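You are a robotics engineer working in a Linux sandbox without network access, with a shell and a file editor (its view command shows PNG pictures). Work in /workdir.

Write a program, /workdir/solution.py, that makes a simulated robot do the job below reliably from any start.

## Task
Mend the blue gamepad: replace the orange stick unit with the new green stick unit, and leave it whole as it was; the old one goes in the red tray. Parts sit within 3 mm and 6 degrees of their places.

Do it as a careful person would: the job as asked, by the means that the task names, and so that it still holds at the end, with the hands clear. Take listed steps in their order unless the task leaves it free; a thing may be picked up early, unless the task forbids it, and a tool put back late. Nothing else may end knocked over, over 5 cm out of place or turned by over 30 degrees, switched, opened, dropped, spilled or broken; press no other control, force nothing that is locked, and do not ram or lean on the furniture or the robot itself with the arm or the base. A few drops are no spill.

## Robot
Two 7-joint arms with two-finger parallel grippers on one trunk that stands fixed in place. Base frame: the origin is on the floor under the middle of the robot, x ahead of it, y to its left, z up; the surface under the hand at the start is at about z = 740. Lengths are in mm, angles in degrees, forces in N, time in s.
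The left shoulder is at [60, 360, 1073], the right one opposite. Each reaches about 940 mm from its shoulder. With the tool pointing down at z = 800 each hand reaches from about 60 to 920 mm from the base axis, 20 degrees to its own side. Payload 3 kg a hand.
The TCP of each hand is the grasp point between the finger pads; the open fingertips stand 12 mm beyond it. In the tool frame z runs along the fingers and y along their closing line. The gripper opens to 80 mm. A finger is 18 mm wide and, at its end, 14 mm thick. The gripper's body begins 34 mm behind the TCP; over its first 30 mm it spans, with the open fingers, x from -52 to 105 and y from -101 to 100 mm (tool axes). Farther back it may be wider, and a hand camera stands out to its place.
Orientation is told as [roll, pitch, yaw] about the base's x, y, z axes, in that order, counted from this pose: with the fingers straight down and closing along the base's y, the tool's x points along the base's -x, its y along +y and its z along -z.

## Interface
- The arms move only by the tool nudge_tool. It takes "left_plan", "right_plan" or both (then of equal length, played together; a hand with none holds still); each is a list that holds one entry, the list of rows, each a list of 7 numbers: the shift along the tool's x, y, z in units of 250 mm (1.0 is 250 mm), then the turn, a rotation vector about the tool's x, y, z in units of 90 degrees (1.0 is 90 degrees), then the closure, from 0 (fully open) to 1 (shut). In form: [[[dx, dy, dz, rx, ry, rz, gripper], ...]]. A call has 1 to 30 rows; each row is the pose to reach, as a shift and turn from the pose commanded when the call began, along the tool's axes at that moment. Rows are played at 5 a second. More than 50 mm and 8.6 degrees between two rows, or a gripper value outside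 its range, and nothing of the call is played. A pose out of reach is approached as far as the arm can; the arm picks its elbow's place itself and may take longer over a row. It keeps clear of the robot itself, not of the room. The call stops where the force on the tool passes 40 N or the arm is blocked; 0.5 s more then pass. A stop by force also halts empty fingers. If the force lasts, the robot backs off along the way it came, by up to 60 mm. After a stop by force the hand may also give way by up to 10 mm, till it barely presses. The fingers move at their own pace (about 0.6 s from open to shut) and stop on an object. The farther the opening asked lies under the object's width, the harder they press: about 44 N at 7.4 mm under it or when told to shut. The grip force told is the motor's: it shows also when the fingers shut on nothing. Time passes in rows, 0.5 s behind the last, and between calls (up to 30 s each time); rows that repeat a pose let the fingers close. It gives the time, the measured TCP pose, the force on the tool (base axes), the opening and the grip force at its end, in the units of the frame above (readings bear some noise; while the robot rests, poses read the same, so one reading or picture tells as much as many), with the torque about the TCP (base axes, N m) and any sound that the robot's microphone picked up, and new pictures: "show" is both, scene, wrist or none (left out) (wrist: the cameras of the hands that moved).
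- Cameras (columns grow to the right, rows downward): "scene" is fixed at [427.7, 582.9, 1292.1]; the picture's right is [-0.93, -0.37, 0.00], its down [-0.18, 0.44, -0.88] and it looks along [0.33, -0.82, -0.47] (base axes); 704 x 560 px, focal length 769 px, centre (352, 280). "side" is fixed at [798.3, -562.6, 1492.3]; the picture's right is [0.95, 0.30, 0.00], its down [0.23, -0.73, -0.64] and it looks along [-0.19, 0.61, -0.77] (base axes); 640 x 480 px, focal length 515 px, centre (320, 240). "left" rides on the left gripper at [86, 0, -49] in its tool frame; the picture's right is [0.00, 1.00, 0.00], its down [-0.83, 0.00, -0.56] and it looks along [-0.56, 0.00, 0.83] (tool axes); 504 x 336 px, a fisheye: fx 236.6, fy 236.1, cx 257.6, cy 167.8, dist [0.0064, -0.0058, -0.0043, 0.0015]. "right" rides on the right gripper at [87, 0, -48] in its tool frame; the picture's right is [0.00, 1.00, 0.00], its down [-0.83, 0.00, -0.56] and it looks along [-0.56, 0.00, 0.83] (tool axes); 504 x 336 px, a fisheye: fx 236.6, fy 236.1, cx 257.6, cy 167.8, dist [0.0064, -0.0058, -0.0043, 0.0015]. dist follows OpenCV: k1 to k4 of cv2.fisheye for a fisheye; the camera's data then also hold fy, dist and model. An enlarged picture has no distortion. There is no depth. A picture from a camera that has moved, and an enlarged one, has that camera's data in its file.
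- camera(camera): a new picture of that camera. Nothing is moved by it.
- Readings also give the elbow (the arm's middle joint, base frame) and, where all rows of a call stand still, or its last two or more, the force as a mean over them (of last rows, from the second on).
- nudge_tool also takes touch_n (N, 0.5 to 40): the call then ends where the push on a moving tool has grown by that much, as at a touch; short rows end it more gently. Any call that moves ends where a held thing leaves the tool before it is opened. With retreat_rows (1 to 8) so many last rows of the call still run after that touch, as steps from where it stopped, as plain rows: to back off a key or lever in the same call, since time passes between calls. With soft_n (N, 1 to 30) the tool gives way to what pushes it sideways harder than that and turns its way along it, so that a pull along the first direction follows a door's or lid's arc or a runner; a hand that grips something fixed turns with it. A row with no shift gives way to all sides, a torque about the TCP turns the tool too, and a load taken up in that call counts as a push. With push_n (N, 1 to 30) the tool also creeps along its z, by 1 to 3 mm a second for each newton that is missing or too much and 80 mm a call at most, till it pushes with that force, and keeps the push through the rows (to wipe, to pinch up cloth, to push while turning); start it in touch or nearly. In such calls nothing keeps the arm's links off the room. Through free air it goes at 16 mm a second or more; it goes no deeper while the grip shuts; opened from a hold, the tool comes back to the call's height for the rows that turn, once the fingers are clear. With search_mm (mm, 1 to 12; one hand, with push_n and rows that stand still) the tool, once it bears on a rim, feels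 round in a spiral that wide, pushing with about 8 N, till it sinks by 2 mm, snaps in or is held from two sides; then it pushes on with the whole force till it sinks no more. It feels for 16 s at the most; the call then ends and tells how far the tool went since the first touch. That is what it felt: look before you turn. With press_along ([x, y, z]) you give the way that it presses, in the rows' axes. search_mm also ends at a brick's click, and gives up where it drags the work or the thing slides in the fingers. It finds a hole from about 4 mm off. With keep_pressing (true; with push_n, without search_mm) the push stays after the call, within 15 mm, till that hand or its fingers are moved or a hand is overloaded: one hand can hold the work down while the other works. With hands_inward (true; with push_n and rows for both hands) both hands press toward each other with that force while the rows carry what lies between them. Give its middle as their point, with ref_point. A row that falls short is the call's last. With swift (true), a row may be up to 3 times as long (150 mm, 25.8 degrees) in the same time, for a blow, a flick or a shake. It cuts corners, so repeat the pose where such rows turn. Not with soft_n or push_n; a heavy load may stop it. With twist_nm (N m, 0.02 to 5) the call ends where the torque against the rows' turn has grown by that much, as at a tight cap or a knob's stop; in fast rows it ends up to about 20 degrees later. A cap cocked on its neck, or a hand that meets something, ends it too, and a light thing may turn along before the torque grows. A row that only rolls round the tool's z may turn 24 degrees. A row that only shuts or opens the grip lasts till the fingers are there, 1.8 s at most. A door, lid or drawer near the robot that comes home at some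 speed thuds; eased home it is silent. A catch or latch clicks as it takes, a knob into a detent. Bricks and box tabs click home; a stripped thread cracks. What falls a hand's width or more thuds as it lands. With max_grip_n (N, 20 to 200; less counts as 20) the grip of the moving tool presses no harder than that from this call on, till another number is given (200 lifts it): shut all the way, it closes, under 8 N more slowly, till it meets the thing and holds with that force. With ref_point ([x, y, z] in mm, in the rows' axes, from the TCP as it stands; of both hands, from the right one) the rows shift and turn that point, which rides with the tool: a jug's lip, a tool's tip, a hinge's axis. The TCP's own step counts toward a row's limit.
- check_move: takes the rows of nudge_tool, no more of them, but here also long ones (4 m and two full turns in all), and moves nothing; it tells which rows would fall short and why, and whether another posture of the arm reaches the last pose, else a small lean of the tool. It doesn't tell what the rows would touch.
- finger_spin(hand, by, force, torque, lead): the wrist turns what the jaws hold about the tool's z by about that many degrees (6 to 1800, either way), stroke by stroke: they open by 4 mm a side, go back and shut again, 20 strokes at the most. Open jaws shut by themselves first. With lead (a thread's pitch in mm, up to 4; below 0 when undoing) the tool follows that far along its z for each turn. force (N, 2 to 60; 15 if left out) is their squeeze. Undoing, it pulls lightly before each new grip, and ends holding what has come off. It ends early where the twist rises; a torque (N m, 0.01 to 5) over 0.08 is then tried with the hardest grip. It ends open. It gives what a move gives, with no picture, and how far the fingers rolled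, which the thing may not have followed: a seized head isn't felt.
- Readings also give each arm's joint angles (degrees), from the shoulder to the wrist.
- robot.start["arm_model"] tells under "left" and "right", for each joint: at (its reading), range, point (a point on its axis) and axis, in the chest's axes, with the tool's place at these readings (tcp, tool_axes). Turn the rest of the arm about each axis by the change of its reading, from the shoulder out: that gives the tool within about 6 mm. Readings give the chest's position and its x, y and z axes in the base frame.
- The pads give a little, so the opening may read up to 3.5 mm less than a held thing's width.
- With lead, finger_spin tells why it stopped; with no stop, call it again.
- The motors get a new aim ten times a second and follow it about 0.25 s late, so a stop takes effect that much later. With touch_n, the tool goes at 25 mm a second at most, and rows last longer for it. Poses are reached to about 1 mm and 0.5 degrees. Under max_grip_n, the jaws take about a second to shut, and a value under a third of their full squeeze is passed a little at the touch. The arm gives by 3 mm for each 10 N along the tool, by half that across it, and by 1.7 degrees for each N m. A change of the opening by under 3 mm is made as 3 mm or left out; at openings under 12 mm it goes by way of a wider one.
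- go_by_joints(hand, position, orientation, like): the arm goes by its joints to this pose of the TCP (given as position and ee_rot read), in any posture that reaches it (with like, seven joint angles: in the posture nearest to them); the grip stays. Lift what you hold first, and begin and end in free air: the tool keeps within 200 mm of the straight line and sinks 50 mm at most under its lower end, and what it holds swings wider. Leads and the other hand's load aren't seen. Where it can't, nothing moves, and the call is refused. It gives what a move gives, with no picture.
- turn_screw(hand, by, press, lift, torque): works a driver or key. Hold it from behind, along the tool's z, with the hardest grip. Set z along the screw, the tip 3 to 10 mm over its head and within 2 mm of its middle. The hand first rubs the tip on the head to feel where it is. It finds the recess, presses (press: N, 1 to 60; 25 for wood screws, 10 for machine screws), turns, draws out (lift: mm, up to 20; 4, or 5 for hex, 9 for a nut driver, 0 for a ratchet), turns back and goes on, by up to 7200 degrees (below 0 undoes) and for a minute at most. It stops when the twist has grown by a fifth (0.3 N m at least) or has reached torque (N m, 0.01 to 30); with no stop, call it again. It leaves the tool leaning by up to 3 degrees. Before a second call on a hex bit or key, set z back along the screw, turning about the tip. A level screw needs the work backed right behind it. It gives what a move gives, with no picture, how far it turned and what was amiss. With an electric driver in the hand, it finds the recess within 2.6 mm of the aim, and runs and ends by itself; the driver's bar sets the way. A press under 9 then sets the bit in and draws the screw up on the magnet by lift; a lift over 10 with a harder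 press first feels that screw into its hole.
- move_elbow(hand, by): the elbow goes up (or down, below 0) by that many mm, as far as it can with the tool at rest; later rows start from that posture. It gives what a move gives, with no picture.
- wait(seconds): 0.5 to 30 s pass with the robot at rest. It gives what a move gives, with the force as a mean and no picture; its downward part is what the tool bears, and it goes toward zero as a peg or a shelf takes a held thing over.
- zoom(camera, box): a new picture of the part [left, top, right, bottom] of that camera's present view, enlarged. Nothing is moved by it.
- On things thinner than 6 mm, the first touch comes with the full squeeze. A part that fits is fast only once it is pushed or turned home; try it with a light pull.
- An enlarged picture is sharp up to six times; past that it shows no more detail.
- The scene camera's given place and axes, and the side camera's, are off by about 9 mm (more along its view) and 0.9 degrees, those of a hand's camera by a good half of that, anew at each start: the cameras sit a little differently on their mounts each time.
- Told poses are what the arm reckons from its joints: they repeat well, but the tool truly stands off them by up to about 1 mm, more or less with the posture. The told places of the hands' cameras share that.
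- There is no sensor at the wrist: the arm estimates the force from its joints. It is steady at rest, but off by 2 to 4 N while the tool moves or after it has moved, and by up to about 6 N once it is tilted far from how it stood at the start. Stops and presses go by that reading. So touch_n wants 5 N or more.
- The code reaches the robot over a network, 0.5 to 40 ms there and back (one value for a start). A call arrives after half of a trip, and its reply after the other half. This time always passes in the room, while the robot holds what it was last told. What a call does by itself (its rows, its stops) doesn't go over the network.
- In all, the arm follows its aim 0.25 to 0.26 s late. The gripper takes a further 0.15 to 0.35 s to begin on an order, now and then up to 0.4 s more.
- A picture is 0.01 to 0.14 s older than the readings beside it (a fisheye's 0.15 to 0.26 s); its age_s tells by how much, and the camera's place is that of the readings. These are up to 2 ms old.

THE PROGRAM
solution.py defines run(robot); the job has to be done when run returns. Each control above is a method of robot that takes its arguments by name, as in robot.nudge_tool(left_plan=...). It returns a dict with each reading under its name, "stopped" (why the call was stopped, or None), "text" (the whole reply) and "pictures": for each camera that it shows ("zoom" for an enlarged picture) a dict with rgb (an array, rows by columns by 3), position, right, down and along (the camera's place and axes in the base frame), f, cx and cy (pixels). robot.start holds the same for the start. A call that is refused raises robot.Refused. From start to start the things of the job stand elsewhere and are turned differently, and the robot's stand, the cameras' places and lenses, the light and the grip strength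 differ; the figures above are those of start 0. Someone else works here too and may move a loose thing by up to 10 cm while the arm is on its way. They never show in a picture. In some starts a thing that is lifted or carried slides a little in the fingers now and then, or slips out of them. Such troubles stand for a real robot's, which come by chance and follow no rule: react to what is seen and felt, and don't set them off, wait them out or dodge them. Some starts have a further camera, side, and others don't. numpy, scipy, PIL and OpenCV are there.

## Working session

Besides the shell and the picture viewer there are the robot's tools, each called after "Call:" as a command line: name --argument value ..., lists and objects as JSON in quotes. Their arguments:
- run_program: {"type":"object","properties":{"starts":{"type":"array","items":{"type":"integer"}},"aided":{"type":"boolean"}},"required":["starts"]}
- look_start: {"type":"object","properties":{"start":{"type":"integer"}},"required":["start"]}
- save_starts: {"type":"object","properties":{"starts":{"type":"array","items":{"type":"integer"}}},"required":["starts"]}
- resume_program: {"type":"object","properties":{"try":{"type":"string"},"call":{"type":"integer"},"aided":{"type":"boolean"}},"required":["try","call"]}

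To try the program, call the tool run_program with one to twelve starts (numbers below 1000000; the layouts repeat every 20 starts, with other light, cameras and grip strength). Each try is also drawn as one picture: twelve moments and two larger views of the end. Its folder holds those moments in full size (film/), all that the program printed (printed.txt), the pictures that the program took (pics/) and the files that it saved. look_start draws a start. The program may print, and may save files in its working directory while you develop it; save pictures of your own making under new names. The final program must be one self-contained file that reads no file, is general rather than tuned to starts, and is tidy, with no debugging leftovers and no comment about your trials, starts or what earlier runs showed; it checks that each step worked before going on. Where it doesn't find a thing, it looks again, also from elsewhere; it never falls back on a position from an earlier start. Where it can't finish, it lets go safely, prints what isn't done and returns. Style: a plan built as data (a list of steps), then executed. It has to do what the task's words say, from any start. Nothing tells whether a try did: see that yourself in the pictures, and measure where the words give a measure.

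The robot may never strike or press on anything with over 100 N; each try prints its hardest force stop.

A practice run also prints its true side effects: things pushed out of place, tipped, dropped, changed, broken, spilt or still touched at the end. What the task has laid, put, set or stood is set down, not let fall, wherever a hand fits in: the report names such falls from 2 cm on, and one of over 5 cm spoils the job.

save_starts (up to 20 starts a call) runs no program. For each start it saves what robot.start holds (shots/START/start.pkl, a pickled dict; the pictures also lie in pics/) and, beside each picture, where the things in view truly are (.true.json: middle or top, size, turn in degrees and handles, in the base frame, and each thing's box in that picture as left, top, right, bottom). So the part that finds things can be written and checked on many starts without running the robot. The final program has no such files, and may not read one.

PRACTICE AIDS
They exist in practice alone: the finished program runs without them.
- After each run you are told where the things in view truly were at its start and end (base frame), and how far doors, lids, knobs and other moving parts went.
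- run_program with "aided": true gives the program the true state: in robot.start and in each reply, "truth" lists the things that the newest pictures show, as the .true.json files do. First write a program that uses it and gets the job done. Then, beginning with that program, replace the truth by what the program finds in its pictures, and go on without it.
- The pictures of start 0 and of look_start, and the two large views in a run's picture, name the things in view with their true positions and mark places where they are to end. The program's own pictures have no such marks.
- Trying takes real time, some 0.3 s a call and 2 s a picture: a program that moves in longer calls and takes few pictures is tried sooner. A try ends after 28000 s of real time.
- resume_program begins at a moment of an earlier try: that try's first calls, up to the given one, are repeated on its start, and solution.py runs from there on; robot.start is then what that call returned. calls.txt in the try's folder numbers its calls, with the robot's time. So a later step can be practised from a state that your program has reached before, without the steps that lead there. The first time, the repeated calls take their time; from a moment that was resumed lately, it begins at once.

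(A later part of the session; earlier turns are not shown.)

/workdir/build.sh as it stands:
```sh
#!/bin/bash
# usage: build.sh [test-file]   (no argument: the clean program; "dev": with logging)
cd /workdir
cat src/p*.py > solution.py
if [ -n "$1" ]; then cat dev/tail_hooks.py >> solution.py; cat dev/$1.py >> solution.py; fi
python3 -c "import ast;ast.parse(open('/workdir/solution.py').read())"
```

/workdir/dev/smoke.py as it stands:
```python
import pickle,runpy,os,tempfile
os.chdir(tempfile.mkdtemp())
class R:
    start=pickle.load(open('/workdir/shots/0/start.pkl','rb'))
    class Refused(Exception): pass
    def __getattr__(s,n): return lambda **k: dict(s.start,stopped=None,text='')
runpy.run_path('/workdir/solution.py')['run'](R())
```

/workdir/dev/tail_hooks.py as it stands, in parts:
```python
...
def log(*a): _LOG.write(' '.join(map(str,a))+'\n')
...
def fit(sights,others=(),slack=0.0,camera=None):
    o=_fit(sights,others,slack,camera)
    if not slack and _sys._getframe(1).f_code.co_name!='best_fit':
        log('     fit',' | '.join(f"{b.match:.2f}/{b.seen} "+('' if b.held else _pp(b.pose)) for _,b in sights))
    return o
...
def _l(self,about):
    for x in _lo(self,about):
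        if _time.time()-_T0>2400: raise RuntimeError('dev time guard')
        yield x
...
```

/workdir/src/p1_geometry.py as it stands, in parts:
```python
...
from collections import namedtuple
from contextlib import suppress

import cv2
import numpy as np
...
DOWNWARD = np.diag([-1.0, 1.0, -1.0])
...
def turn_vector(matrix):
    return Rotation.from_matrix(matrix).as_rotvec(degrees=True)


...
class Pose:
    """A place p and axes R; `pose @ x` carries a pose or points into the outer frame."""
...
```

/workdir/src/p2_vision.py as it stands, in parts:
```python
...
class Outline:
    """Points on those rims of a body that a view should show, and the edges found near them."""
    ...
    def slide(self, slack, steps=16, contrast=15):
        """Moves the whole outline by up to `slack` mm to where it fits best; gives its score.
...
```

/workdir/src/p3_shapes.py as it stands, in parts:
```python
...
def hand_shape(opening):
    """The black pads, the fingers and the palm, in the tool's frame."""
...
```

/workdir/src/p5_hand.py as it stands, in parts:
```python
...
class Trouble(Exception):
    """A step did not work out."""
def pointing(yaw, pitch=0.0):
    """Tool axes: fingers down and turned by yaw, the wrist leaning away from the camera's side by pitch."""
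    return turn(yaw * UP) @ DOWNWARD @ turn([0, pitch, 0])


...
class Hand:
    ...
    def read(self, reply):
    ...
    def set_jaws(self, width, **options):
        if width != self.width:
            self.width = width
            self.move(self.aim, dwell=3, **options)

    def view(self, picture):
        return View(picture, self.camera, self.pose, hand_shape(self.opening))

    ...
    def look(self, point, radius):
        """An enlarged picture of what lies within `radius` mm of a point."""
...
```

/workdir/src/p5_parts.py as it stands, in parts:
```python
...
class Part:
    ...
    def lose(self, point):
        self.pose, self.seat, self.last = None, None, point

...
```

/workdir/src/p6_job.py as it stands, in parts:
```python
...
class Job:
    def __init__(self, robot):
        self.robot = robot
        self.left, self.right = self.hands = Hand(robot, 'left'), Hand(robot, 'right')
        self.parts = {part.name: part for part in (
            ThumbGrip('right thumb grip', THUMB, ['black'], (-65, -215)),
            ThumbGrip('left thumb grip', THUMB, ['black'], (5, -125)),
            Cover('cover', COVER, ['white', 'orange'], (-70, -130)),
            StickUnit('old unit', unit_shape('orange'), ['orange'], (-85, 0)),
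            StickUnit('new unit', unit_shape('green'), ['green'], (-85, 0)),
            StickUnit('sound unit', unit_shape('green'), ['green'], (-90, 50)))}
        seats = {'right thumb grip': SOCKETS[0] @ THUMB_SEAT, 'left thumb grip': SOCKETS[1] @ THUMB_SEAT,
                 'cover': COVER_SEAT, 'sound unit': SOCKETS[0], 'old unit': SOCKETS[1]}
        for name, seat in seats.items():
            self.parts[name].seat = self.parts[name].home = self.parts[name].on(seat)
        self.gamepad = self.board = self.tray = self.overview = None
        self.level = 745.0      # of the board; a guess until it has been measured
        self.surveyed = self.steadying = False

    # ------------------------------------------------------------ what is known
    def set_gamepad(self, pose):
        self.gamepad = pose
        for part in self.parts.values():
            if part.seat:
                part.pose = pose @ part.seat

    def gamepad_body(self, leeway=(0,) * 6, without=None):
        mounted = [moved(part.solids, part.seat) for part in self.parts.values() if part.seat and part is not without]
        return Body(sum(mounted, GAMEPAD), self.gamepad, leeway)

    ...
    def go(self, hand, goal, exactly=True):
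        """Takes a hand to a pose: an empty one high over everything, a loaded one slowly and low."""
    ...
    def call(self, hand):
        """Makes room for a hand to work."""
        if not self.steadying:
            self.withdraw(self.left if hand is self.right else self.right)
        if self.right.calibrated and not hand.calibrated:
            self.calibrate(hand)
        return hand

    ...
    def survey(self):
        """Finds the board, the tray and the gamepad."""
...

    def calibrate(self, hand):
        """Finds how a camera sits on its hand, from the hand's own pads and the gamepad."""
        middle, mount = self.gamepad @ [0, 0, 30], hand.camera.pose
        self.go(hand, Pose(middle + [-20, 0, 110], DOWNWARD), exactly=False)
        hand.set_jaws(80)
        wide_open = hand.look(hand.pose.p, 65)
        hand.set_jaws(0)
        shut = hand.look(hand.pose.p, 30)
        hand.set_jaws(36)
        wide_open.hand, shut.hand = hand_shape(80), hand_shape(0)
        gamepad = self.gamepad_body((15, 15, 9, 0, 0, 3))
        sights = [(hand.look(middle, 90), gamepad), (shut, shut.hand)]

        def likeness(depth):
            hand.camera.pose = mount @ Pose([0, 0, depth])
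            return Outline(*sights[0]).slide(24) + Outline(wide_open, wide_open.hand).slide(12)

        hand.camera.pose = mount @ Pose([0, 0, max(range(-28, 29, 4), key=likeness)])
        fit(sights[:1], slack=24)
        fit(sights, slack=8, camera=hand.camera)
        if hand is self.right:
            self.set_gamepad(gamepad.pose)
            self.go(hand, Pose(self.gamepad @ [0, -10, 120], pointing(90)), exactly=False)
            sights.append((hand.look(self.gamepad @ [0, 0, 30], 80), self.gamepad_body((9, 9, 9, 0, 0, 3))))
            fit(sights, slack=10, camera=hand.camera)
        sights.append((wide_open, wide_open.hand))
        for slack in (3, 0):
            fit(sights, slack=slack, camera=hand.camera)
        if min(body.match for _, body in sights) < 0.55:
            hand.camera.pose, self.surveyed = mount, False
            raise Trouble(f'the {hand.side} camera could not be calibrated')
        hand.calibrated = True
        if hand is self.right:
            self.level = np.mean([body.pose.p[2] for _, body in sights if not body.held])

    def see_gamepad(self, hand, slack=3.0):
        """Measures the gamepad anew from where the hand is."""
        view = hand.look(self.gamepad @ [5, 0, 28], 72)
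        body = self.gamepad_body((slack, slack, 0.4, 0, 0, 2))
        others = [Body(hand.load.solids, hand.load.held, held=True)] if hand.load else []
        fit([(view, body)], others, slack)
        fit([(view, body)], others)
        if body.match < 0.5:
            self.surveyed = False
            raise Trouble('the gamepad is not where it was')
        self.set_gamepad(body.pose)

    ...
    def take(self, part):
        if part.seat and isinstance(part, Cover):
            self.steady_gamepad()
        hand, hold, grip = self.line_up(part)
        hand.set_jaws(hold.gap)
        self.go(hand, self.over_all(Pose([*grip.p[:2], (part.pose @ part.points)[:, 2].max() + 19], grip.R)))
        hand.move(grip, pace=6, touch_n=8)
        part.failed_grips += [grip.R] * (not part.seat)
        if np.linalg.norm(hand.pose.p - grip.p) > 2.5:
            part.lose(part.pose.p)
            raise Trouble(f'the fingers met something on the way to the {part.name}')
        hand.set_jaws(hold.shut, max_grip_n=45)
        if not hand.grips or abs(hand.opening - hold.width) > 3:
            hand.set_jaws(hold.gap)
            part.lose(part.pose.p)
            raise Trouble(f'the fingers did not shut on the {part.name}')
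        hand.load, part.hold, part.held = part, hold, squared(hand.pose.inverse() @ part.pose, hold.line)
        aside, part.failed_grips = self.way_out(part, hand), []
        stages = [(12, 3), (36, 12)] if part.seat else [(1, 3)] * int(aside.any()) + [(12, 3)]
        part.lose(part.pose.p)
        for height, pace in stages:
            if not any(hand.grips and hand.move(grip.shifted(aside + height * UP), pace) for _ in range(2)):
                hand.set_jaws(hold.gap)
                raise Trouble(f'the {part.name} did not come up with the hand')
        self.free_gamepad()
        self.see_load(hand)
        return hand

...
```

View /workdir/pics/t.png

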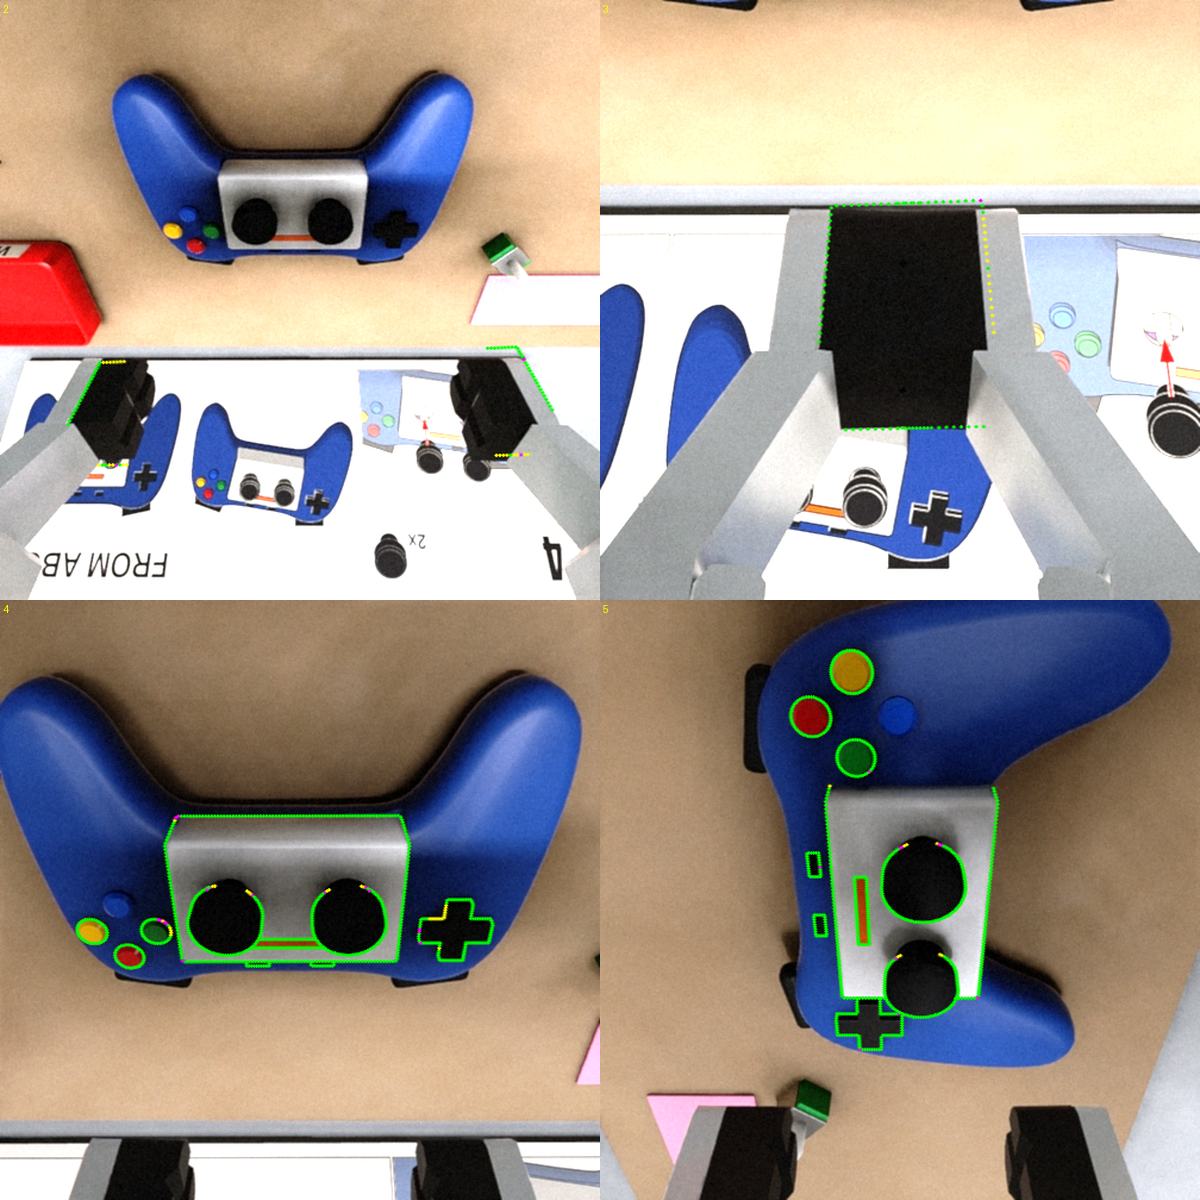

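```bash
cd /workdir; sed -n 205,300p runs/041_start61/log.txt | cut -c1-180; echo ......; sed -n 80,100p runs/041_start62/log.txt | cut -c1-260; echo ...; sed -n 236,262p runs/041_start62/log.txt | cut -c1-170
```

```text
  view 46 right see_load:cover<take
     fit 0.99/339 [ 559.5 -289.4  783.3] y0.1 t0.2 held [ 0.4 -0.1 -0.9][ 0.  0. 90.]  0.1s
     fit 0.99/339 [ 559.5 -289.3  783.2] y0.1 t0.2 held [ 0.3 -0.1 -0.8][ 0.  0. 90.]  0.1s
#336 t287 r 13 [628.5 -86.7 850.8] y90p-0 err [-0.4 -0.1 -0.7] 0.1 F [-3  0  2] E [ 252 -221 1297] o 43.4 g 30.8  
  view 47 right see_gamepad<put
     fit 0.71/562 [ 629.1 -150.6  746. ] y-0.2 t0.0
#340 t290 r 6 [ 629.  -150.2  820.2] y90p-0 err [ 0.4 -0.3  0.2] 0.4 F [-1  0  1] E [ 264 -235 1295] o 43.4 g 29.6  
  view 48 right see_load:cover<put
     fit 1.00/339 [ 629.4 -150.8  821.3] y-0.4 t0.3 held [ 0.4 -0.  -0.9][ 0. -0. 90.]  0.2s
     fit 1.00/339 [ 629.4 -150.8  821.3] y-0.4 t0.3 held [ 0.4 -0.  -0.9][ 0. -0. 90.]  0.2s
#344 t293 r 1 [ 629.  -150.1  817.2] y90p0 err [ 0.2 -0.2 -0.2] 0.4 F [-1 -1  1] E [ 266 -234 1293] o 43.4 g 30.2  
#345 t295 r 9 [ 629.  -150.1  782.7] y90p0 err [0.3 0.3 3.4] 0.1 F [-1 -1  1] E [ 279 -229 1277] o 43.4 g 30.2 touch_n=7 ['stopped in row 10 (right hand): touch']
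#346 t297 r 1 [ 629.3 -149.8  786.1] y90p-0 err [0. 0. 0.] 0.0 F [-1 -1  2] E [ 279 -229 1277] o 58.5 g 0.1  
#347 t298 r 2 [ 629.3 -149.8  803.6] y90p-0 err [-0.1  0.2  0.4] 0.0 F [0 2 0] E [ 271 -233 1287] o 58.5 g 0.2  
  view 49 right see_part:cover<release
     fit 0.99/280 [ 629.4 -150.   787. ] y0.0 t0.0   0.1s
#350 t302 r 1 [ 629.3 -149.7  803.7] y90p-0 err [-0.1  0.   0.1] 0.0 F [0 2 0] E [ 271 -233 1287] o 0.0 g 20.3  
#351 t302 r 1 [ 629.1 -150.6  803.5] y90p0 err [-0.1 -0.1 -0.6] 0.1 F [0 2 1] E [ 272 -233 1287] o 0.0 g 21.4  
#352 t304 r 5 [ 629.1 -150.6  788.5] y90p0 err [-0.  -0.1  4.6] 0.1 F [ 0 -1  3] E [ 276 -231 1281] o 0.0 g 20.8 touch_n=6 ['stopped in row 6 (right hand): touch']
#353 t307 r 1 [ 629.1 -150.7  793.1] y90p-0 err [-0.5 -0.3 -1.2] 0.5 F [-1 -1 26] E [ 277 -232 1281] o 0.0 g 21.5 push_n=26 soft_n=1.5 ['heard: snap']
#354 t309 r 3 [ 628.6 -151.   802.5] y90p-0 err [ -2.2  -0.6 -10.5] 0.4 F [2 1 5] E [ 276 -232 1283] o 0.0 g 21.5  
#355 t310 r 2 [ 629.1 -150.6  807.5] y90p0 err [-0.9 -1.  -2. ] 0.1 F [-1  1  1] E [ 271 -235 1289] o 0.0 g 20.9  
#356 t312 r 1 [ 628.8 -151.   806.1] y90p-0 err [-0.6 -0.6 -0.6] 0.1 F [-1  1  1] E [ 271 -235 1289] o 59.7 g 0.1  
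  view 50 right see_part:cover<seat
     fit 0.99/272 [ 628.4 -150.6  785.7] y-0.1 t0.0   0.1s
===== left thumb grip home
#360 t315 r 6 [ 633.2 -276.4  787.4] y90p0 err [-1.  -0.2 -0.4] 0.6 F [0 0 3] E [ 289 -277 1291] o 59.7 g 0.1  
#361 t317 r 1 [ 632.8 -276.4  787.3] y90p0 err [-0.6 -0.1 -0.3] 0.4 F [0 0 3] E [ 289 -277 1291] o 35.5 g 0.1  
  view 51 right see_part:left_thumb_grip<line_up
     fit 1.00/85 [ 633.  -276.7  762.9] y-0.2 t0.0   0.1s
#365 t319 r 1 [ 633.  -276.7  785.7] y90p0 err [-0.6  0.3 -0.2] 0.1 F [-1  0  3] E [ 289 -278 1291] o 35.5 g 0.0  
#366 t321 r 4 [ 633.  -276.7  762.9] y90p0 err [ 0.3 -0.3 -0.1] 0.1 F [-2  1  2] E [ 301 -276 1277] o 35.5 g 0.0 touch_n=8 
#367 t322 r 1 [ 633.1 -276.8  762.9] y90p-0 err [ 0.2 -0.2  0. ] 0.1 F [-1  1  2] E [ 301 -276 1277] o 13.9 g 15.7 max_grip_n=45 ['stopped in row 4 (right hand): the held thing lef
#368 t323 r 1 [ 633.3 -277.   762.9] y90p-0 err [0. 0. 0.] 0.1 F [-1  1  2] E [ 301 -276 1277] o 36.2 g 0.1  
!!!!! the fingers did not shut on the left thumb grip
PRINT Hitch: the fingers did not shut on the left thumb grip
#371 t327 r 6 [ 633.3 -277.   802.9] y90p-0 err [-0.2  0.5  0.3] 0.1 F [-1  0  2] E [ 281 -282 1301] o 36.2 g 0.1  
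===== left thumb grip home
#373 t332 r 14 [ 593.  -276.7  926.4] y0p0 err [-0.1  0.4 -0.1] 0.1 F [-2  1  2] E [ 189 -294 1366] o 36.2 g 0.0  
  view 52 right lookouts<search
  view 53 right candidates:left_thumb_grip<search
     ident 0.99/97 [ 632.9 -275.9  762.2] y14 t172  0.9s
#378 t338 r 9 [ 632.9 -275.9  801.3] y-45p-15 err [-0.5 -0.3 -0.1] 0.1 F [-2 -1  1] E [ 251 -190 1276] o 36.2 g 0.1  
#379 t339 r 1 [ 632.7 -276.   801.3] y-45p-15 err [-0.3 -0.4 -0.1] 0.1 F [-2 -1  1] E [ 251 -190 1276] o 80.1 g 0.1  
  view 54 right examine:left_thumb_grip<search
#382 t344 r 15 [ 632.9 -275.9  801.3] y45p-15 err [-0.3  0.2  0.6] 0.1 F [-3  2  2] E [ 286 -343 1308] o 80.1 g 0.0  
  view 55 right examine:left_thumb_grip<search
     ident 1.00/173 [ 633.  -275.9  754.5] y0 t0  2.7s
#386 t350 r 5 [ 633.  -275.9  788.4] y30p0 err [-0.2 -0.3 -0.1] 0.1 F [ 0 -1  2] E [ 291 -296 1295] o 80.1 g 0.0  
#387 t352 r 1 [ 633.  -276.   788.4] y30p-0 err [-0.3 -0.2 -0.1] 0.1 F [ 0 -1  2] E [ 291 -296 1295] o 36.6 g 0.1  
  view 56 right see_part:left_thumb_grip<line_up
     fit 1.00/86 [ 632.5 -276.3  762.9] y0.2 t0.0   0.1s
#391 t354 r 1 [ 632.5 -276.3  788.4] y35p0 err [ 0.1  0.3 -0.2] 0.1 F [ 0 -1  0] E [ 292 -299 1295] o 36.6 g 0.0  
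#392 t356 r 5 [ 632.5 -276.3  764.2] y35p0 err [-0.   0.1  0. ] 0.1 F [-1  0  1] E [ 304 -297 1281] o 36.6 g 0.0 touch_n=8 
#393 t357 r 1 [ 632.5 -276.3  764.2] y35p-0 err [-0.1  0.2  0.4] 0.1 F [-1  1  2] E [ 304 -297 1281] o 15.1 g 1.8 max_grip_n=45 ['stopped in row 4 (right hand): the held thing left
#394 t359 r 1 [ 632.4 -276.1  764.6] y35p-0 err [-0.1 -0.2  0. ] 0.0 F [0 1 1] E [ 304 -297 1281] o 36.4 g 0.2  
!!!!! the fingers did not shut on the left thumb grip
PRINT Hitch: the fingers did not shut on the left thumb grip
#397 t363 r 6 [ 632.4 -276.2  804.6] y35p-0 err [-0.2  0.1  0.3] 0.0 F [1 0 1] E [ 283 -302 1304] o 36.4 g 0.1  
#399 t366 r 8 [ 589.1 -150.6  996. ] y0p0 err [ 0.4  0.4 -0.3] 0.1 F [0 0 1] E [ 175 -303 1373] o 36.4 g 0.1  
  view 57 right lookouts<<genexpr>
     fit 0.94/240 [ 649.9 -149.9  746.4] y0.0 t0.0
#402 t369 r 6 [ 619.8 -150.6  851.4] y0p0 err [-0.2 -0.3 -0.2] 0.1 F [-1  0  2] E [ 251 -257 1317] o 36.4 g 0.0  
  view 58 right see_gamepad<visit_gamepad
     fit 0.92/641 [ 628.5 -150.4  746.3] y-0.0 t0.0
===== left thumb grip home
#406 t373 r 6 [ 592.5 -276.3  926.4] y0p0 err [ 0.2 -0.5 -0.1] 0.1 F [-1  0  1] E [ 193 -321 1369] o 36.4 g 0.2  
  view 59 right lookouts<search
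  view 60 right candidates:left_thumb_grip<search
     ident 0.99/97 [ 632.3 -276.2  762.8] y11 t173  0.7s
#411 t379 r 9 [ 632.3 -276.2  801.9] y-45p-15 err [ 0.4  0.1 -0. ] 0.2 F [-1  0  2] E [ 266 -240 1297] o 36.4 g 0.0  
#412 t381 r 1 [ 632.4 -276.1  801.9] y-45p-15 err [ 0.2 -0.1  0.1] 0.2 F [-1  0  2] E [ 266 -240 1297] o 79.6 g 0.1  
  view 61 right examine:left_thumb_grip<search
#415 t386 r 15 [ 632.3 -276.2  801.9] y45p-15 err [0.1 0.2 0.2] 0.4 F [-2  1  0] E [ 290 -398 1302] o 79.6 g 0.1  
  view 62 right examine:left_thumb_grip<search
     ident 1.00/173 [ 632.9 -275.7  754.3] y1 t0  2.4s
#419 t391 r 6 [ 632.9 -275.7  787.4] y65p0 err [-0.   0.1 -0.1] 0.4 F [-2 -1  2] E [ 303 -378 1291] o 79.6 g 0.2  
#420 t393 r 1 [ 632.9 -275.7  787.4] y65p-0 err [ 0.2  0.4 -0.1] 0.2 F [-2 -1  2] E [ 303 -379 1290] o 35.5 g 0.0  
  view 63 right see_part:left_thumb_grip<line_up
     fit 0.99/86 [ 632.6 -276.3  762.9] y1.1 t0.0   0.0s
#424 t395 r 1 [ 632.6 -276.3  785.7] y70p0 err [ 0.5 -0.3  0.2] 0.3 F [-1  0  2] E [ 304 -382 1289] o 35.5 g 0.2  
#425 t397 r 4 [ 632.6 -276.3  764.2] y70p0 err [-0.1 -0.1 -0.3] 0.2 F [-1 -1  2] E [ 315 -381 1276] o 35.5 g 0.0 touch_n=8 
#426 t399 r 1 [ 632.6 -276.3  764.1] y70p0 err [-0.2 -0.2 -0.1] 0.3 F [-1 -1  2] E [ 315 -381 1277] o 19.4 g 2.2 max_grip_n=45 
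#427 t401 r 5 [ 632.6 -276.3  776.2] y70p0 err [-0.   0.5 -0.2] 0.3 F [-2  0  1] E [ 309 -381 1284] o 19.0 g 2.6  
  view 64 right see_load:left_thumb_grip<take
     fit 0.76/58 [ 632.8 -275.1  774.7] y1.1 t1.2 held [-0.8  0.   1.2][ 1.  1. 69.]  0.1s
     fit 0.74/57 [ 632.7 -275.5  775.1] y1.1 t1.1 held [-0.3  0.   0.8][ 1.  1. 69.]  0.1s
#432 t405 r 11 [ 625.5 -105.5  842.3] y90p-1 err [ 0.4 -0.3  0.2] 0.3 F [-2  1  2] E [ 299 -331 1294] o 19.0 g 3.2  
  view 65 right see_gamepad<put
     fit 0.97/632 [ 628.2 -150.8  746.4] y-0.1 t0.0
#436 t408 r 4 [ 625.3 -133.9  811.8] y90p-1 err [-0.   0.4  0.3] 0.2 F [-2  1  1] E [ 308 -339 1285] o 19.0 g 3.0  
  view 66 right see_load:left_thumb_grip<put
     fit 0.92/59 [ 625.4 -132.4  810.9] y20.9 t0.6 held [-1.1 -0.   1.4][ 1.  1. 69.]  0.1s
     fit 0.81/57 [ 625.4 -132.7  810.5] y20.9 t3.7 held [-0.8 -0.   1.9][-2. -2. 69.]  0.1s
#440 t410 r 1 [ 625.2 -134.2  809.1] y90p-2 err [ 0.3 -0.5  0.2] 0.1 F [-2  2  1] E [ 309 -340 1283] o 19.0 g 2.7  
#441 t412 r 4 [ 625.2 -134.2  794.6] y90p-2 err [ 0.5 -1.   0.9] 0.1 F [-2  0  3] E [ 315 -339 1276] o 19.0 g 2.1 touch_n=7 
......
#92 t111 r 4 [675.8 117.5 795.1] y90p0 err [ 0.3  0.3 -0.1] 0.1 F [-1 -2 -2] E [ 339 -197 1122] o 36.5 g 0.0 touch_n=8 
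#93 t112 r 1 [675.9 117.6 795. ] y90p0 err [ 0.2  0.1 -0. ] 0.1 F [-1 -2 -1] E [ 339 -197 1122] o 19.2 g 2.5 max_grip_n=45 
#94 t114 r 5 [675.8 117.5 807.1] y90p0 err [ 0.2 -0.4  0.2] 0.1 F [-1  0 -1] E [ 338 -199 1130] o 19.2 g 2.6  
#95 t115 r 2 [675.8 117.5 831.1] y90p0 err [ 0.  -0.1 -0.5] 0.0 F [ 1 -1 -2] E [ 336 -201 1144] o 19.2 g 3.1  
  view 21 right see_load:left_thumb_grip<take
     fit 1.00/59 [675.7 118.  830.4] y-0.1 t0.8 held [-0.5 -0.   0. ][ 1.  1. 90.]  0.1s
     fit 0.97/59 [675.7 117.4 830.8] y-0.1 t1.0 held [ 0.1 -0.  -0.4][ 1.  1. 90.]  0.1s
#100 t118 r 10 [684.4 -26.4 774.8] y90p-1 err [-3.7 52.2 27.7] 0.3 F [ 0 -1 -1] E [ 349 -262 1188] o 18.9 g 2.3  ['stopped in row 7 (right hand): the held thing left the tool; the commanded pose is now the measured one']
!!!!! the right hand did not get where it was sent
PRINT Hitch: the right hand did not get where it was sent
#103 t122 r 3 [680.7  25.8 818.5] y90p-0 err [ 0.4 -0.7 -0.2] 0.1 F [-1 -2 -2] E [ 346 -263 1196] o 18.9 g 2.1  
#105 t127 r 15 [638.8  99.8 996.8] y0p0 err [-0.2 -0.1  0. ] 0.2 F [-1  0  0] E [ 278 -210 1265] o 18.9 g 2.4  
  view 22 right lookouts<<genexpr>
     fit 0.94/240 [699.7 100.2 746.3] y-0.1 t0.0
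#108 t130 r 9 [669.7 100.  851.3] y-0p0 err [-0.3  0.1  0.3] 0.2 F [ 1  0 -1] E [ 314 -190 1188] o 18.9 g 2.1  
  view 23 right see_gamepad<visit_gamepad
     fit 0.96/639 [679.2 100.3 746.3] y-0.1 t0.0
===== left thumb grip board
#113 t136 r 15 [683.6 -24.3 774.8] y90p-1 err [ 0.1  0.1 -0.6] 0.3 F [-1  0 -1] E [ 351 -277 1196] o 18.9 g 2.8  
  view 24 right see_load:left_thumb_grip<put
     fit 0.90/58 [683.8 -23.6 774.5] y-0.2 t0.2 held [-0.5 -0.1  0. ][ 1.  1. 90.]  0.1s
...
     fit 1.00/264 [678.4  99.8 785.6] y-0.2 t0.0   0.1s
===== left thumb grip home
#267 t315 r 6 [683.5 -24.1 787.3] y90p0 err [-0.3 -0.2  0.8] 0.1 F [ 0  1 -2] E [ 320 -222 1215] o 59.5 g 0.1  
#268 t317 r 1 [683.4 -24.1 787.5] y90p-0 err [-0.2 -0.2  0.7] 0.1 F [ 0  1 -2] E [ 320 -222 1215] o 35.5 g 0.0  
  view 50 right see_part:left_thumb_grip<line_up
     fit 0.09/86 [686.1 -22.3 762.8] y-0.0 t0.0   0.1s
!!!!! the left thumb grip is no longer where it was
PRINT Hitch: the left thumb grip is no longer where it was
#273 t322 r 6 [683.3 -24.2 827.7] y90p-0 err [-0.3 -0.1 -0.2] 0.1 F [-1 -1 -1] E [ 310 -227 1236] o 35.5 g 0.1  
===== left thumb grip home
#275 t326 r 14 [643.5 -24.1 926.3] y0p0 err [ 0.6  0.4 -0.2] 0.3 F [-1 -1 -2] E [ 243 -214 1301] o 35.5 g 0.0  
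  view 51 right lookouts<search
  view 52 right candidates:left_thumb_grip<search
     ident 0.99/87 [754.2 -22.7 755.1] y-3 t0  0.8s
#280 t332 r 9 [754.2 -22.7 794.2] y-45p-15 err [ 0.2 -0.5  0.2] 0.2 F [-2 -1 -2] E [ 305 -158 1147] o 35.5 g 0.1  
#281 t334 r 1 [754.3 -22.8 794.3] y-45p-15 err [ 0.  -0.3  0.3] 0.2 F [-1 -1 -2] E [ 305 -157 1147] o 80.0 g 0.0  
  view 53 right examine:left_thumb_grip<search
#284 t339 r 15 [754.2 -22.7 822.2] y45p0 err [ 0.1 -0.4  0.4] 0.3 F [ 0 -1 -1] E [ 339 -214 1162] o 80.0 g 0.1  
  view 54 right examine:left_thumb_grip<search
     ident 0.95/174 [754.4 -22.5 754.6] y-0 t0  2.4s
#288 t345 r 9 [754.4 -22.5 787.3] y90p0 err [ 0.2  0.1 -0.2] 0.4 F [-1 -2 -1] E [ 350 -225 1141] o 80.0 g 0.1  
#289 t347 r 1 [754.4 -22.5 787.2] y90p0 err [ 0.2  0.1 -0.2] 0.3 F [-1 -2 -1] E [ 350 -225 1141] o 35.5 g 0.0  
  view 55 right see_part:left_thumb_grip<line_up
     fit 1.00/53 [754.7 -22.8 762.8] y-0.0 t0.0   0.0s
#293 t349 r 1 [754.7 -22.8 782.3] y90p0 err [0.3 0.1 0.6] 0.2 F [ 1 -1 -2] E [ 351 -226 1137] o 35.5 g 0.1  
#294 t350 r 4 [754.7 -22.8 762.8] y90p0 err [-0.1  0.2 -0.4] 0.2 F [ 0  1 -1] E [ 353 -225 1123] o 35.5 g 0.1 touch_n=8 
#295 t352 r 1 [754.7 -22.7 762.7] y90p-0 err [0.1 0.1 0. ] 0.1 F [ 0  1 -1] E [ 353 -225 1123] o 18.2 g 4.3 max_grip_n=45 ['stopped in row 3 (right hand): the held thing 
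```

```bash
cd /workdir; for d in runs/030_* runs/037_* runs/041_*; do echo -n "$(basename $d): "; grep -A1 -E "max_grip_n=45" $d/log.txt | grep "^#" | sed -E "s/.* o ([0-9.]+) g ([0-9.]+) (max_grip_n=45)? ?(.*)/\1 \2 \3 \4/" | awk '{ if ($3 ~ /max/) {t=($1>12 && $1<24); if(t) printf " | %s/%s%s", $1,$2,($0~/left the/?"*":"")} else if(t) printf ">%s/%s",$1,$2}'; echo; done
```

```text
030_start40:  | 19.1/3.0>19.1/2.6 | 19.1/3.2>19.1/2.4 | 19.1/2.3>19.1/2.7 | 19.1/2.7>19.1/1.9
030_start41:  | 18.8/2.3>18.8/3.0 | 20.4/8.9>20.4/8.7 | 17.6/5.0*>17.6/5.1 | 17.6/4.7*>17.6/5.4
030_start42:  | 20.2/9.9>20.3/10.8 | 19.0/2.6>19.0/3.0 | 17.9/4.1*>18.1/4.1 | 17.8/4.7>17.8/4.5
030_start43:  | 19.1/2.6>19.1/2.9 | 19.1/3.7>19.1/3.2 | 18.4/4.0>18.4/3.6 | 20.2/8.8>20.5/8.4 | 19.1/2.9>19.1/2.6
030_start44:  | 18.7/26.9>18.7/26.2 | 20.2/9.1>20.2/11.1 | 19.1/3.0>18.4/4.1 | 14.4/15.2*>36.4/0.0 | 18.4/3.7*>18.4/3.9
030_start45:  | 20.2/9.5>20.2/9.7 | 19.1/3.3>19.1/3.0 | 18.9/2.7>18.9/2.8 | 17.7/4.4>17.7/4.5
030_start46:  | 20.2/9.7>20.3/10.1 | 20.3/8.8>20.3/12.1 | 17.4/6.2*>17.4/5.5 | 17.8/5.0>17.8/5.3
030_start47:  | 20.4/9.2>20.4/9.0 | 18.9/3.0>18.9/2.6 | 18.9/3.6>18.9/2.8 | 18.5/3.9*>18.5/3.8
030_start48:  | 18.9/2.6>18.9/2.4 | 18.9/2.0>18.9/3.5 | 19.2/2.3>19.2/2.4 | 18.6/3.5>18.6/3.3
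030_start49:  | 20.2/9.1>20.3/9.4 | 19.1/3.5>19.1/2.8 | 19.1/2.4>19.1/3.4 | 19.1/2.5>19.1/2.9
037_start50:  | 18.9/2.6>18.9/2.9 | 20.4/7.8>20.4/10.2 | 18.9/3.0>18.9/2.7 | 18.5/4.0*>18.1/3.4
037_start51:  | 19.0/3.5>19.0/2.6 | 19.0/2.9>19.0/3.1 | 18.2/3.7*>18.2/3.5 | 19.0/2.7>19.0/3.0
037_start52:  | 20.3/11.9>20.3/12.3 | 18.8/2.9>18.8/2.8 | 18.6/2.9>18.6/3.2 | 18.8/3.5>18.8/3.4
037_start53:  | 20.3/11.9>20.3/12.1 | 19.0/2.9>19.0/3.3 | 18.7/2.7>18.7/2.8 | 18.7/2.7>18.7/3.2
037_start54:  | 20.2/12.6>20.2/12.0 | 18.0/4.0*>18.0/4.3 | 20.2/11.5>20.2/11.3 | 18.0/5.1*>18.0/4.7 | 20.5/11.5>20.5/11.6 | 17.6/4.5*>17.6/4.6
037_start55:  | 20.3/12.5>20.3/12.2 | 20.3/11.4>20.3/11.7 | 17.9/4.6*>17.9/4.3 | 17.9/4.1>17.9/4.0
037_start56: 
037_start57:  | 20.3/9.4>20.3/10.5 | 18.7/2.7>18.7/2.9 | 17.6/5.1*>17.6/6.0 | 17.9/4.6*>17.9/4.7
037_start58:  | 20.2/9.7>20.2/10.0 | 20.2/8.5>20.4/9.1 | 19.0/3.4>18.8/3.0 | 17.9/4.6*>17.9/4.3
037_start59:  | 20.0/11.3>20.4/12.1 | 20.4/12.0>20.4/11.7 | 18.9/2.9>18.9/2.8 | 17.8/5.0>17.8/5.0
041_start60:  | 20.2/9.8>20.2/8.9 | 18.9/2.9>18.9/2.7 | 18.9/3.1>18.9/3.2 | 16.6/7.0>16.6/7.1
041_start61:  | 18.9/2.8>18.9/3.0 | 19.0/3.2>19.0/2.5 | 13.9/15.7*>36.2/0.1 | 15.1/1.8*>36.4/0.2 | 19.4/2.2>19.0/2.6 | 18.9/2.7>18.9/2.2
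041_start62:  | 20.2/8.4>20.5/9.0 | 19.2/2.5>19.2/2.6 | 18.2/4.3*>18.2/3.4 | 18.9/2.8>18.9/2.5
041_start63:  | 20.1/10.0>20.1/12.7 | 18.8/2.8>18.8/2.7 | 17.5/5.6*>17.2/5.8 | 18.2/4.0>18.2/4.2
041_start64:  | 20.2/8.0>20.4/8.8 | 19.1/2.3>19.1/2.6 | 19.1/2.8>19.1/2.5 | 17.8/4.8>17.8/4.4
041_start65:  | 20.2/11.0>20.2/10.4 | 18.9/2.6>18.9/2.6 | 18.9/2.5>18.9/2.6 | 18.9/2.6>18.9/2.1
041_start66:  | 18.7/3.8>19.9/8.1 | 20.2/13.4>20.2/14.0 | 17.5/5.0*>17.5/5.0 | 17.8/5.2*>17.8/4.7
041_start67:  | 20.3/8.0>20.3/9.1 | 19.1/2.4>19.1/2.6 | 18.6/3.0>18.6/2.9 | 18.6/2.5>18.6/3.4
041_start68:  | 20.2/13.4>20.2/12.6 | 20.2/10.5>20.2/10.9 | 18.2/4.1*>18.2/4.2 | 18.9/3.1>18.9/2.6
041_start69:  | 18.8/3.1>18.8/2.7 | 18.8/2.7>18.8/2.9 | 19.0/2.8>19.0/2.7 | 19.0/3.0>19.0/2.3
041_start70:  | 20.2/8.7>20.4/8.9 | 19.0/2.3>19.0/2.4 | 18.5/3.2>18.5/3.3 | 18.9/2.4>18.9/3.3
041_start71:  | 20.3/11.7>20.3/11.9 | 20.2/10.5>20.3/11.4
```

```bash
cd /workdir; python3 - <<'E'
p='src/p6_job.py'; s=open(p).read()
a=s.index('    def calibrate(self, hand):'); b=s.index('    def see_gamepad(self')
new='''    def calibrate(self, hand):
        """Finds how a camera sits on its hand, from the hand's own pads and the gamepad.
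        Each attempt is made from another height, so that other things lie behind the pads."""
        middle, mount = self.gamepad @ [0, 0, 30], hand.camera.pose
        self.go(hand, Pose(middle + [-20, 0, next(self.calibration_heights[hand])], DOWNWARD), exactly=False)
        hand.set_jaws(80)
        wide_open = hand.look(hand.pose.p, 65)
        hand.set_jaws(0)
        shut = hand.look(hand.pose.p, 30)
        hand.set_jaws(36)
        wide_open.hand, shut.hand = hand_shape(80), hand_shape(0)
        gamepad, witness = self.gamepad_body((15, 15, 9, 0, 0, 3)), self.gamepad_body()
        sights = [(hand.look(middle, 90), gamepad), (shut, shut.hand)]

        def likeness(depth):
            hand.camera.pose = mount @ Pose([0, 0, depth])
            return Outline(*sights[0]).slide(24) + Outline(wide_open, wide_open.hand).slide(12)

        hand.camera.pose = mount @ Pose([0, 0, max(range(-28, 29, 4), key=likeness)])
        fit(sights[:1], slack=24)
        fit(sights, slack=8, camera=hand.camera)
        if hand is self.right:
            self.set_gamepad(gamepad.pose)
            self.go(hand, Pose(self.gamepad @ [0, -10, 120], pointing(90)), exactly=False)
            witness = self.gamepad_body((9, 9, 9, 0, 0, 3))
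            sights.append((hand.look(self.gamepad @ [0, 0, 30], 80), witness))
            fit(sights, slack=10, camera=hand.camera)
        sights.append((wide_open, wide_open.hand))
        for slack in (3, 0):
            fit(sights, slack=slack, camera=hand.camera)
        agreed = np.linalg.norm(gamepad.pose.p - witness.pose.p) < (2.5 if hand is self.right else 4)
        if not agreed or any(body.match < (0.82 if body.held else 0.55) for _, body in sights):
            hand.camera.pose, self.surveyed = mount, False
            raise Trouble(f'the {hand.side} camera could not be calibrated')
        hand.calibrated = True
        if hand is self.right:
            self.level = (gamepad.pose.p[2] + witness.pose.p[2]) / 2

'''
s=s[:a]+new+s[b:]
old='''        self.surveyed = self.steadying = False
'''
s=s.replace(old,old+'''        self.calibration_heights = {hand: cycle((88, 132, 110)) for hand in self.hands}
''',1)
old='''        hand.set_jaws(hold.shut, max_grip_n=45)
        if not hand.grips or abs(hand.opening - hold.width) > 3:
            hand.set_jaws(hold.gap)
            part.lose(part.pose.p)
'''
new='''        if not any(hand.shut_on(hold) for _ in range(2)):
            part.lose(part.pose.p)
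'''
assert old in s; s=s.replace(old,new)
open(p,'w').write(s)
p='src/p5_hand.py'; s=open(p).read()
old='''    def view(self, picture):
'''
new='''    def shut_on(self, hold):
        """Shuts the fingers and tells whether they found the width expected; if not, they open again."""
        self.set_jaws(hold.shut, max_grip_n=45)
        holding = self.grips and abs(self.opening - hold.width) <= 3
        if not holding:
            self.set_jaws(hold.gap)
        return holding

    def view(self, picture):
'''
assert old in s; open(p,'w').write(s.replace(old,new,1))
p='src/p1_geometry.py'; s=open(p).read()
s=s.replace('from contextlib import suppress\n','from contextlib import suppress\nfrom itertools import cycle\n'); open(p,'w').write(s)
E
sed -i 's/_time.time()-_T0>2400/_time.time()-_T0>6000/' dev/tail_hooks.py
cat > dev/calib.py <<'E'

def _run(robot):
    job=Job(robot)
    for k in range(3):
        job.right.calibrated=job.left.calibrated=False
        if k: job.right.camera.pose,job.left.camera.pose=m0
        else: m0=job.right.camera.pose,job.left.camera.pose
        try:
            job.survey(); job.call(job.left)
        except Trouble as t: pass
        log('MOUNT',k,job.right.camera.pose.p.round(2).tolist(),turn_vector(job.right.camera.pose.R).round(2).tolist(),job.left.camera.pose.p.round(2).tolist(),turn_vector(job.left.camera.pose.R).round(2).tolist(),round(job.level,2))
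E
awk 'length>120' src/*.py; ./build.sh calib; python3 dev/smoke.py 2>&1 | tail -2 | cut -c1-100
```

```text
(no output)
```

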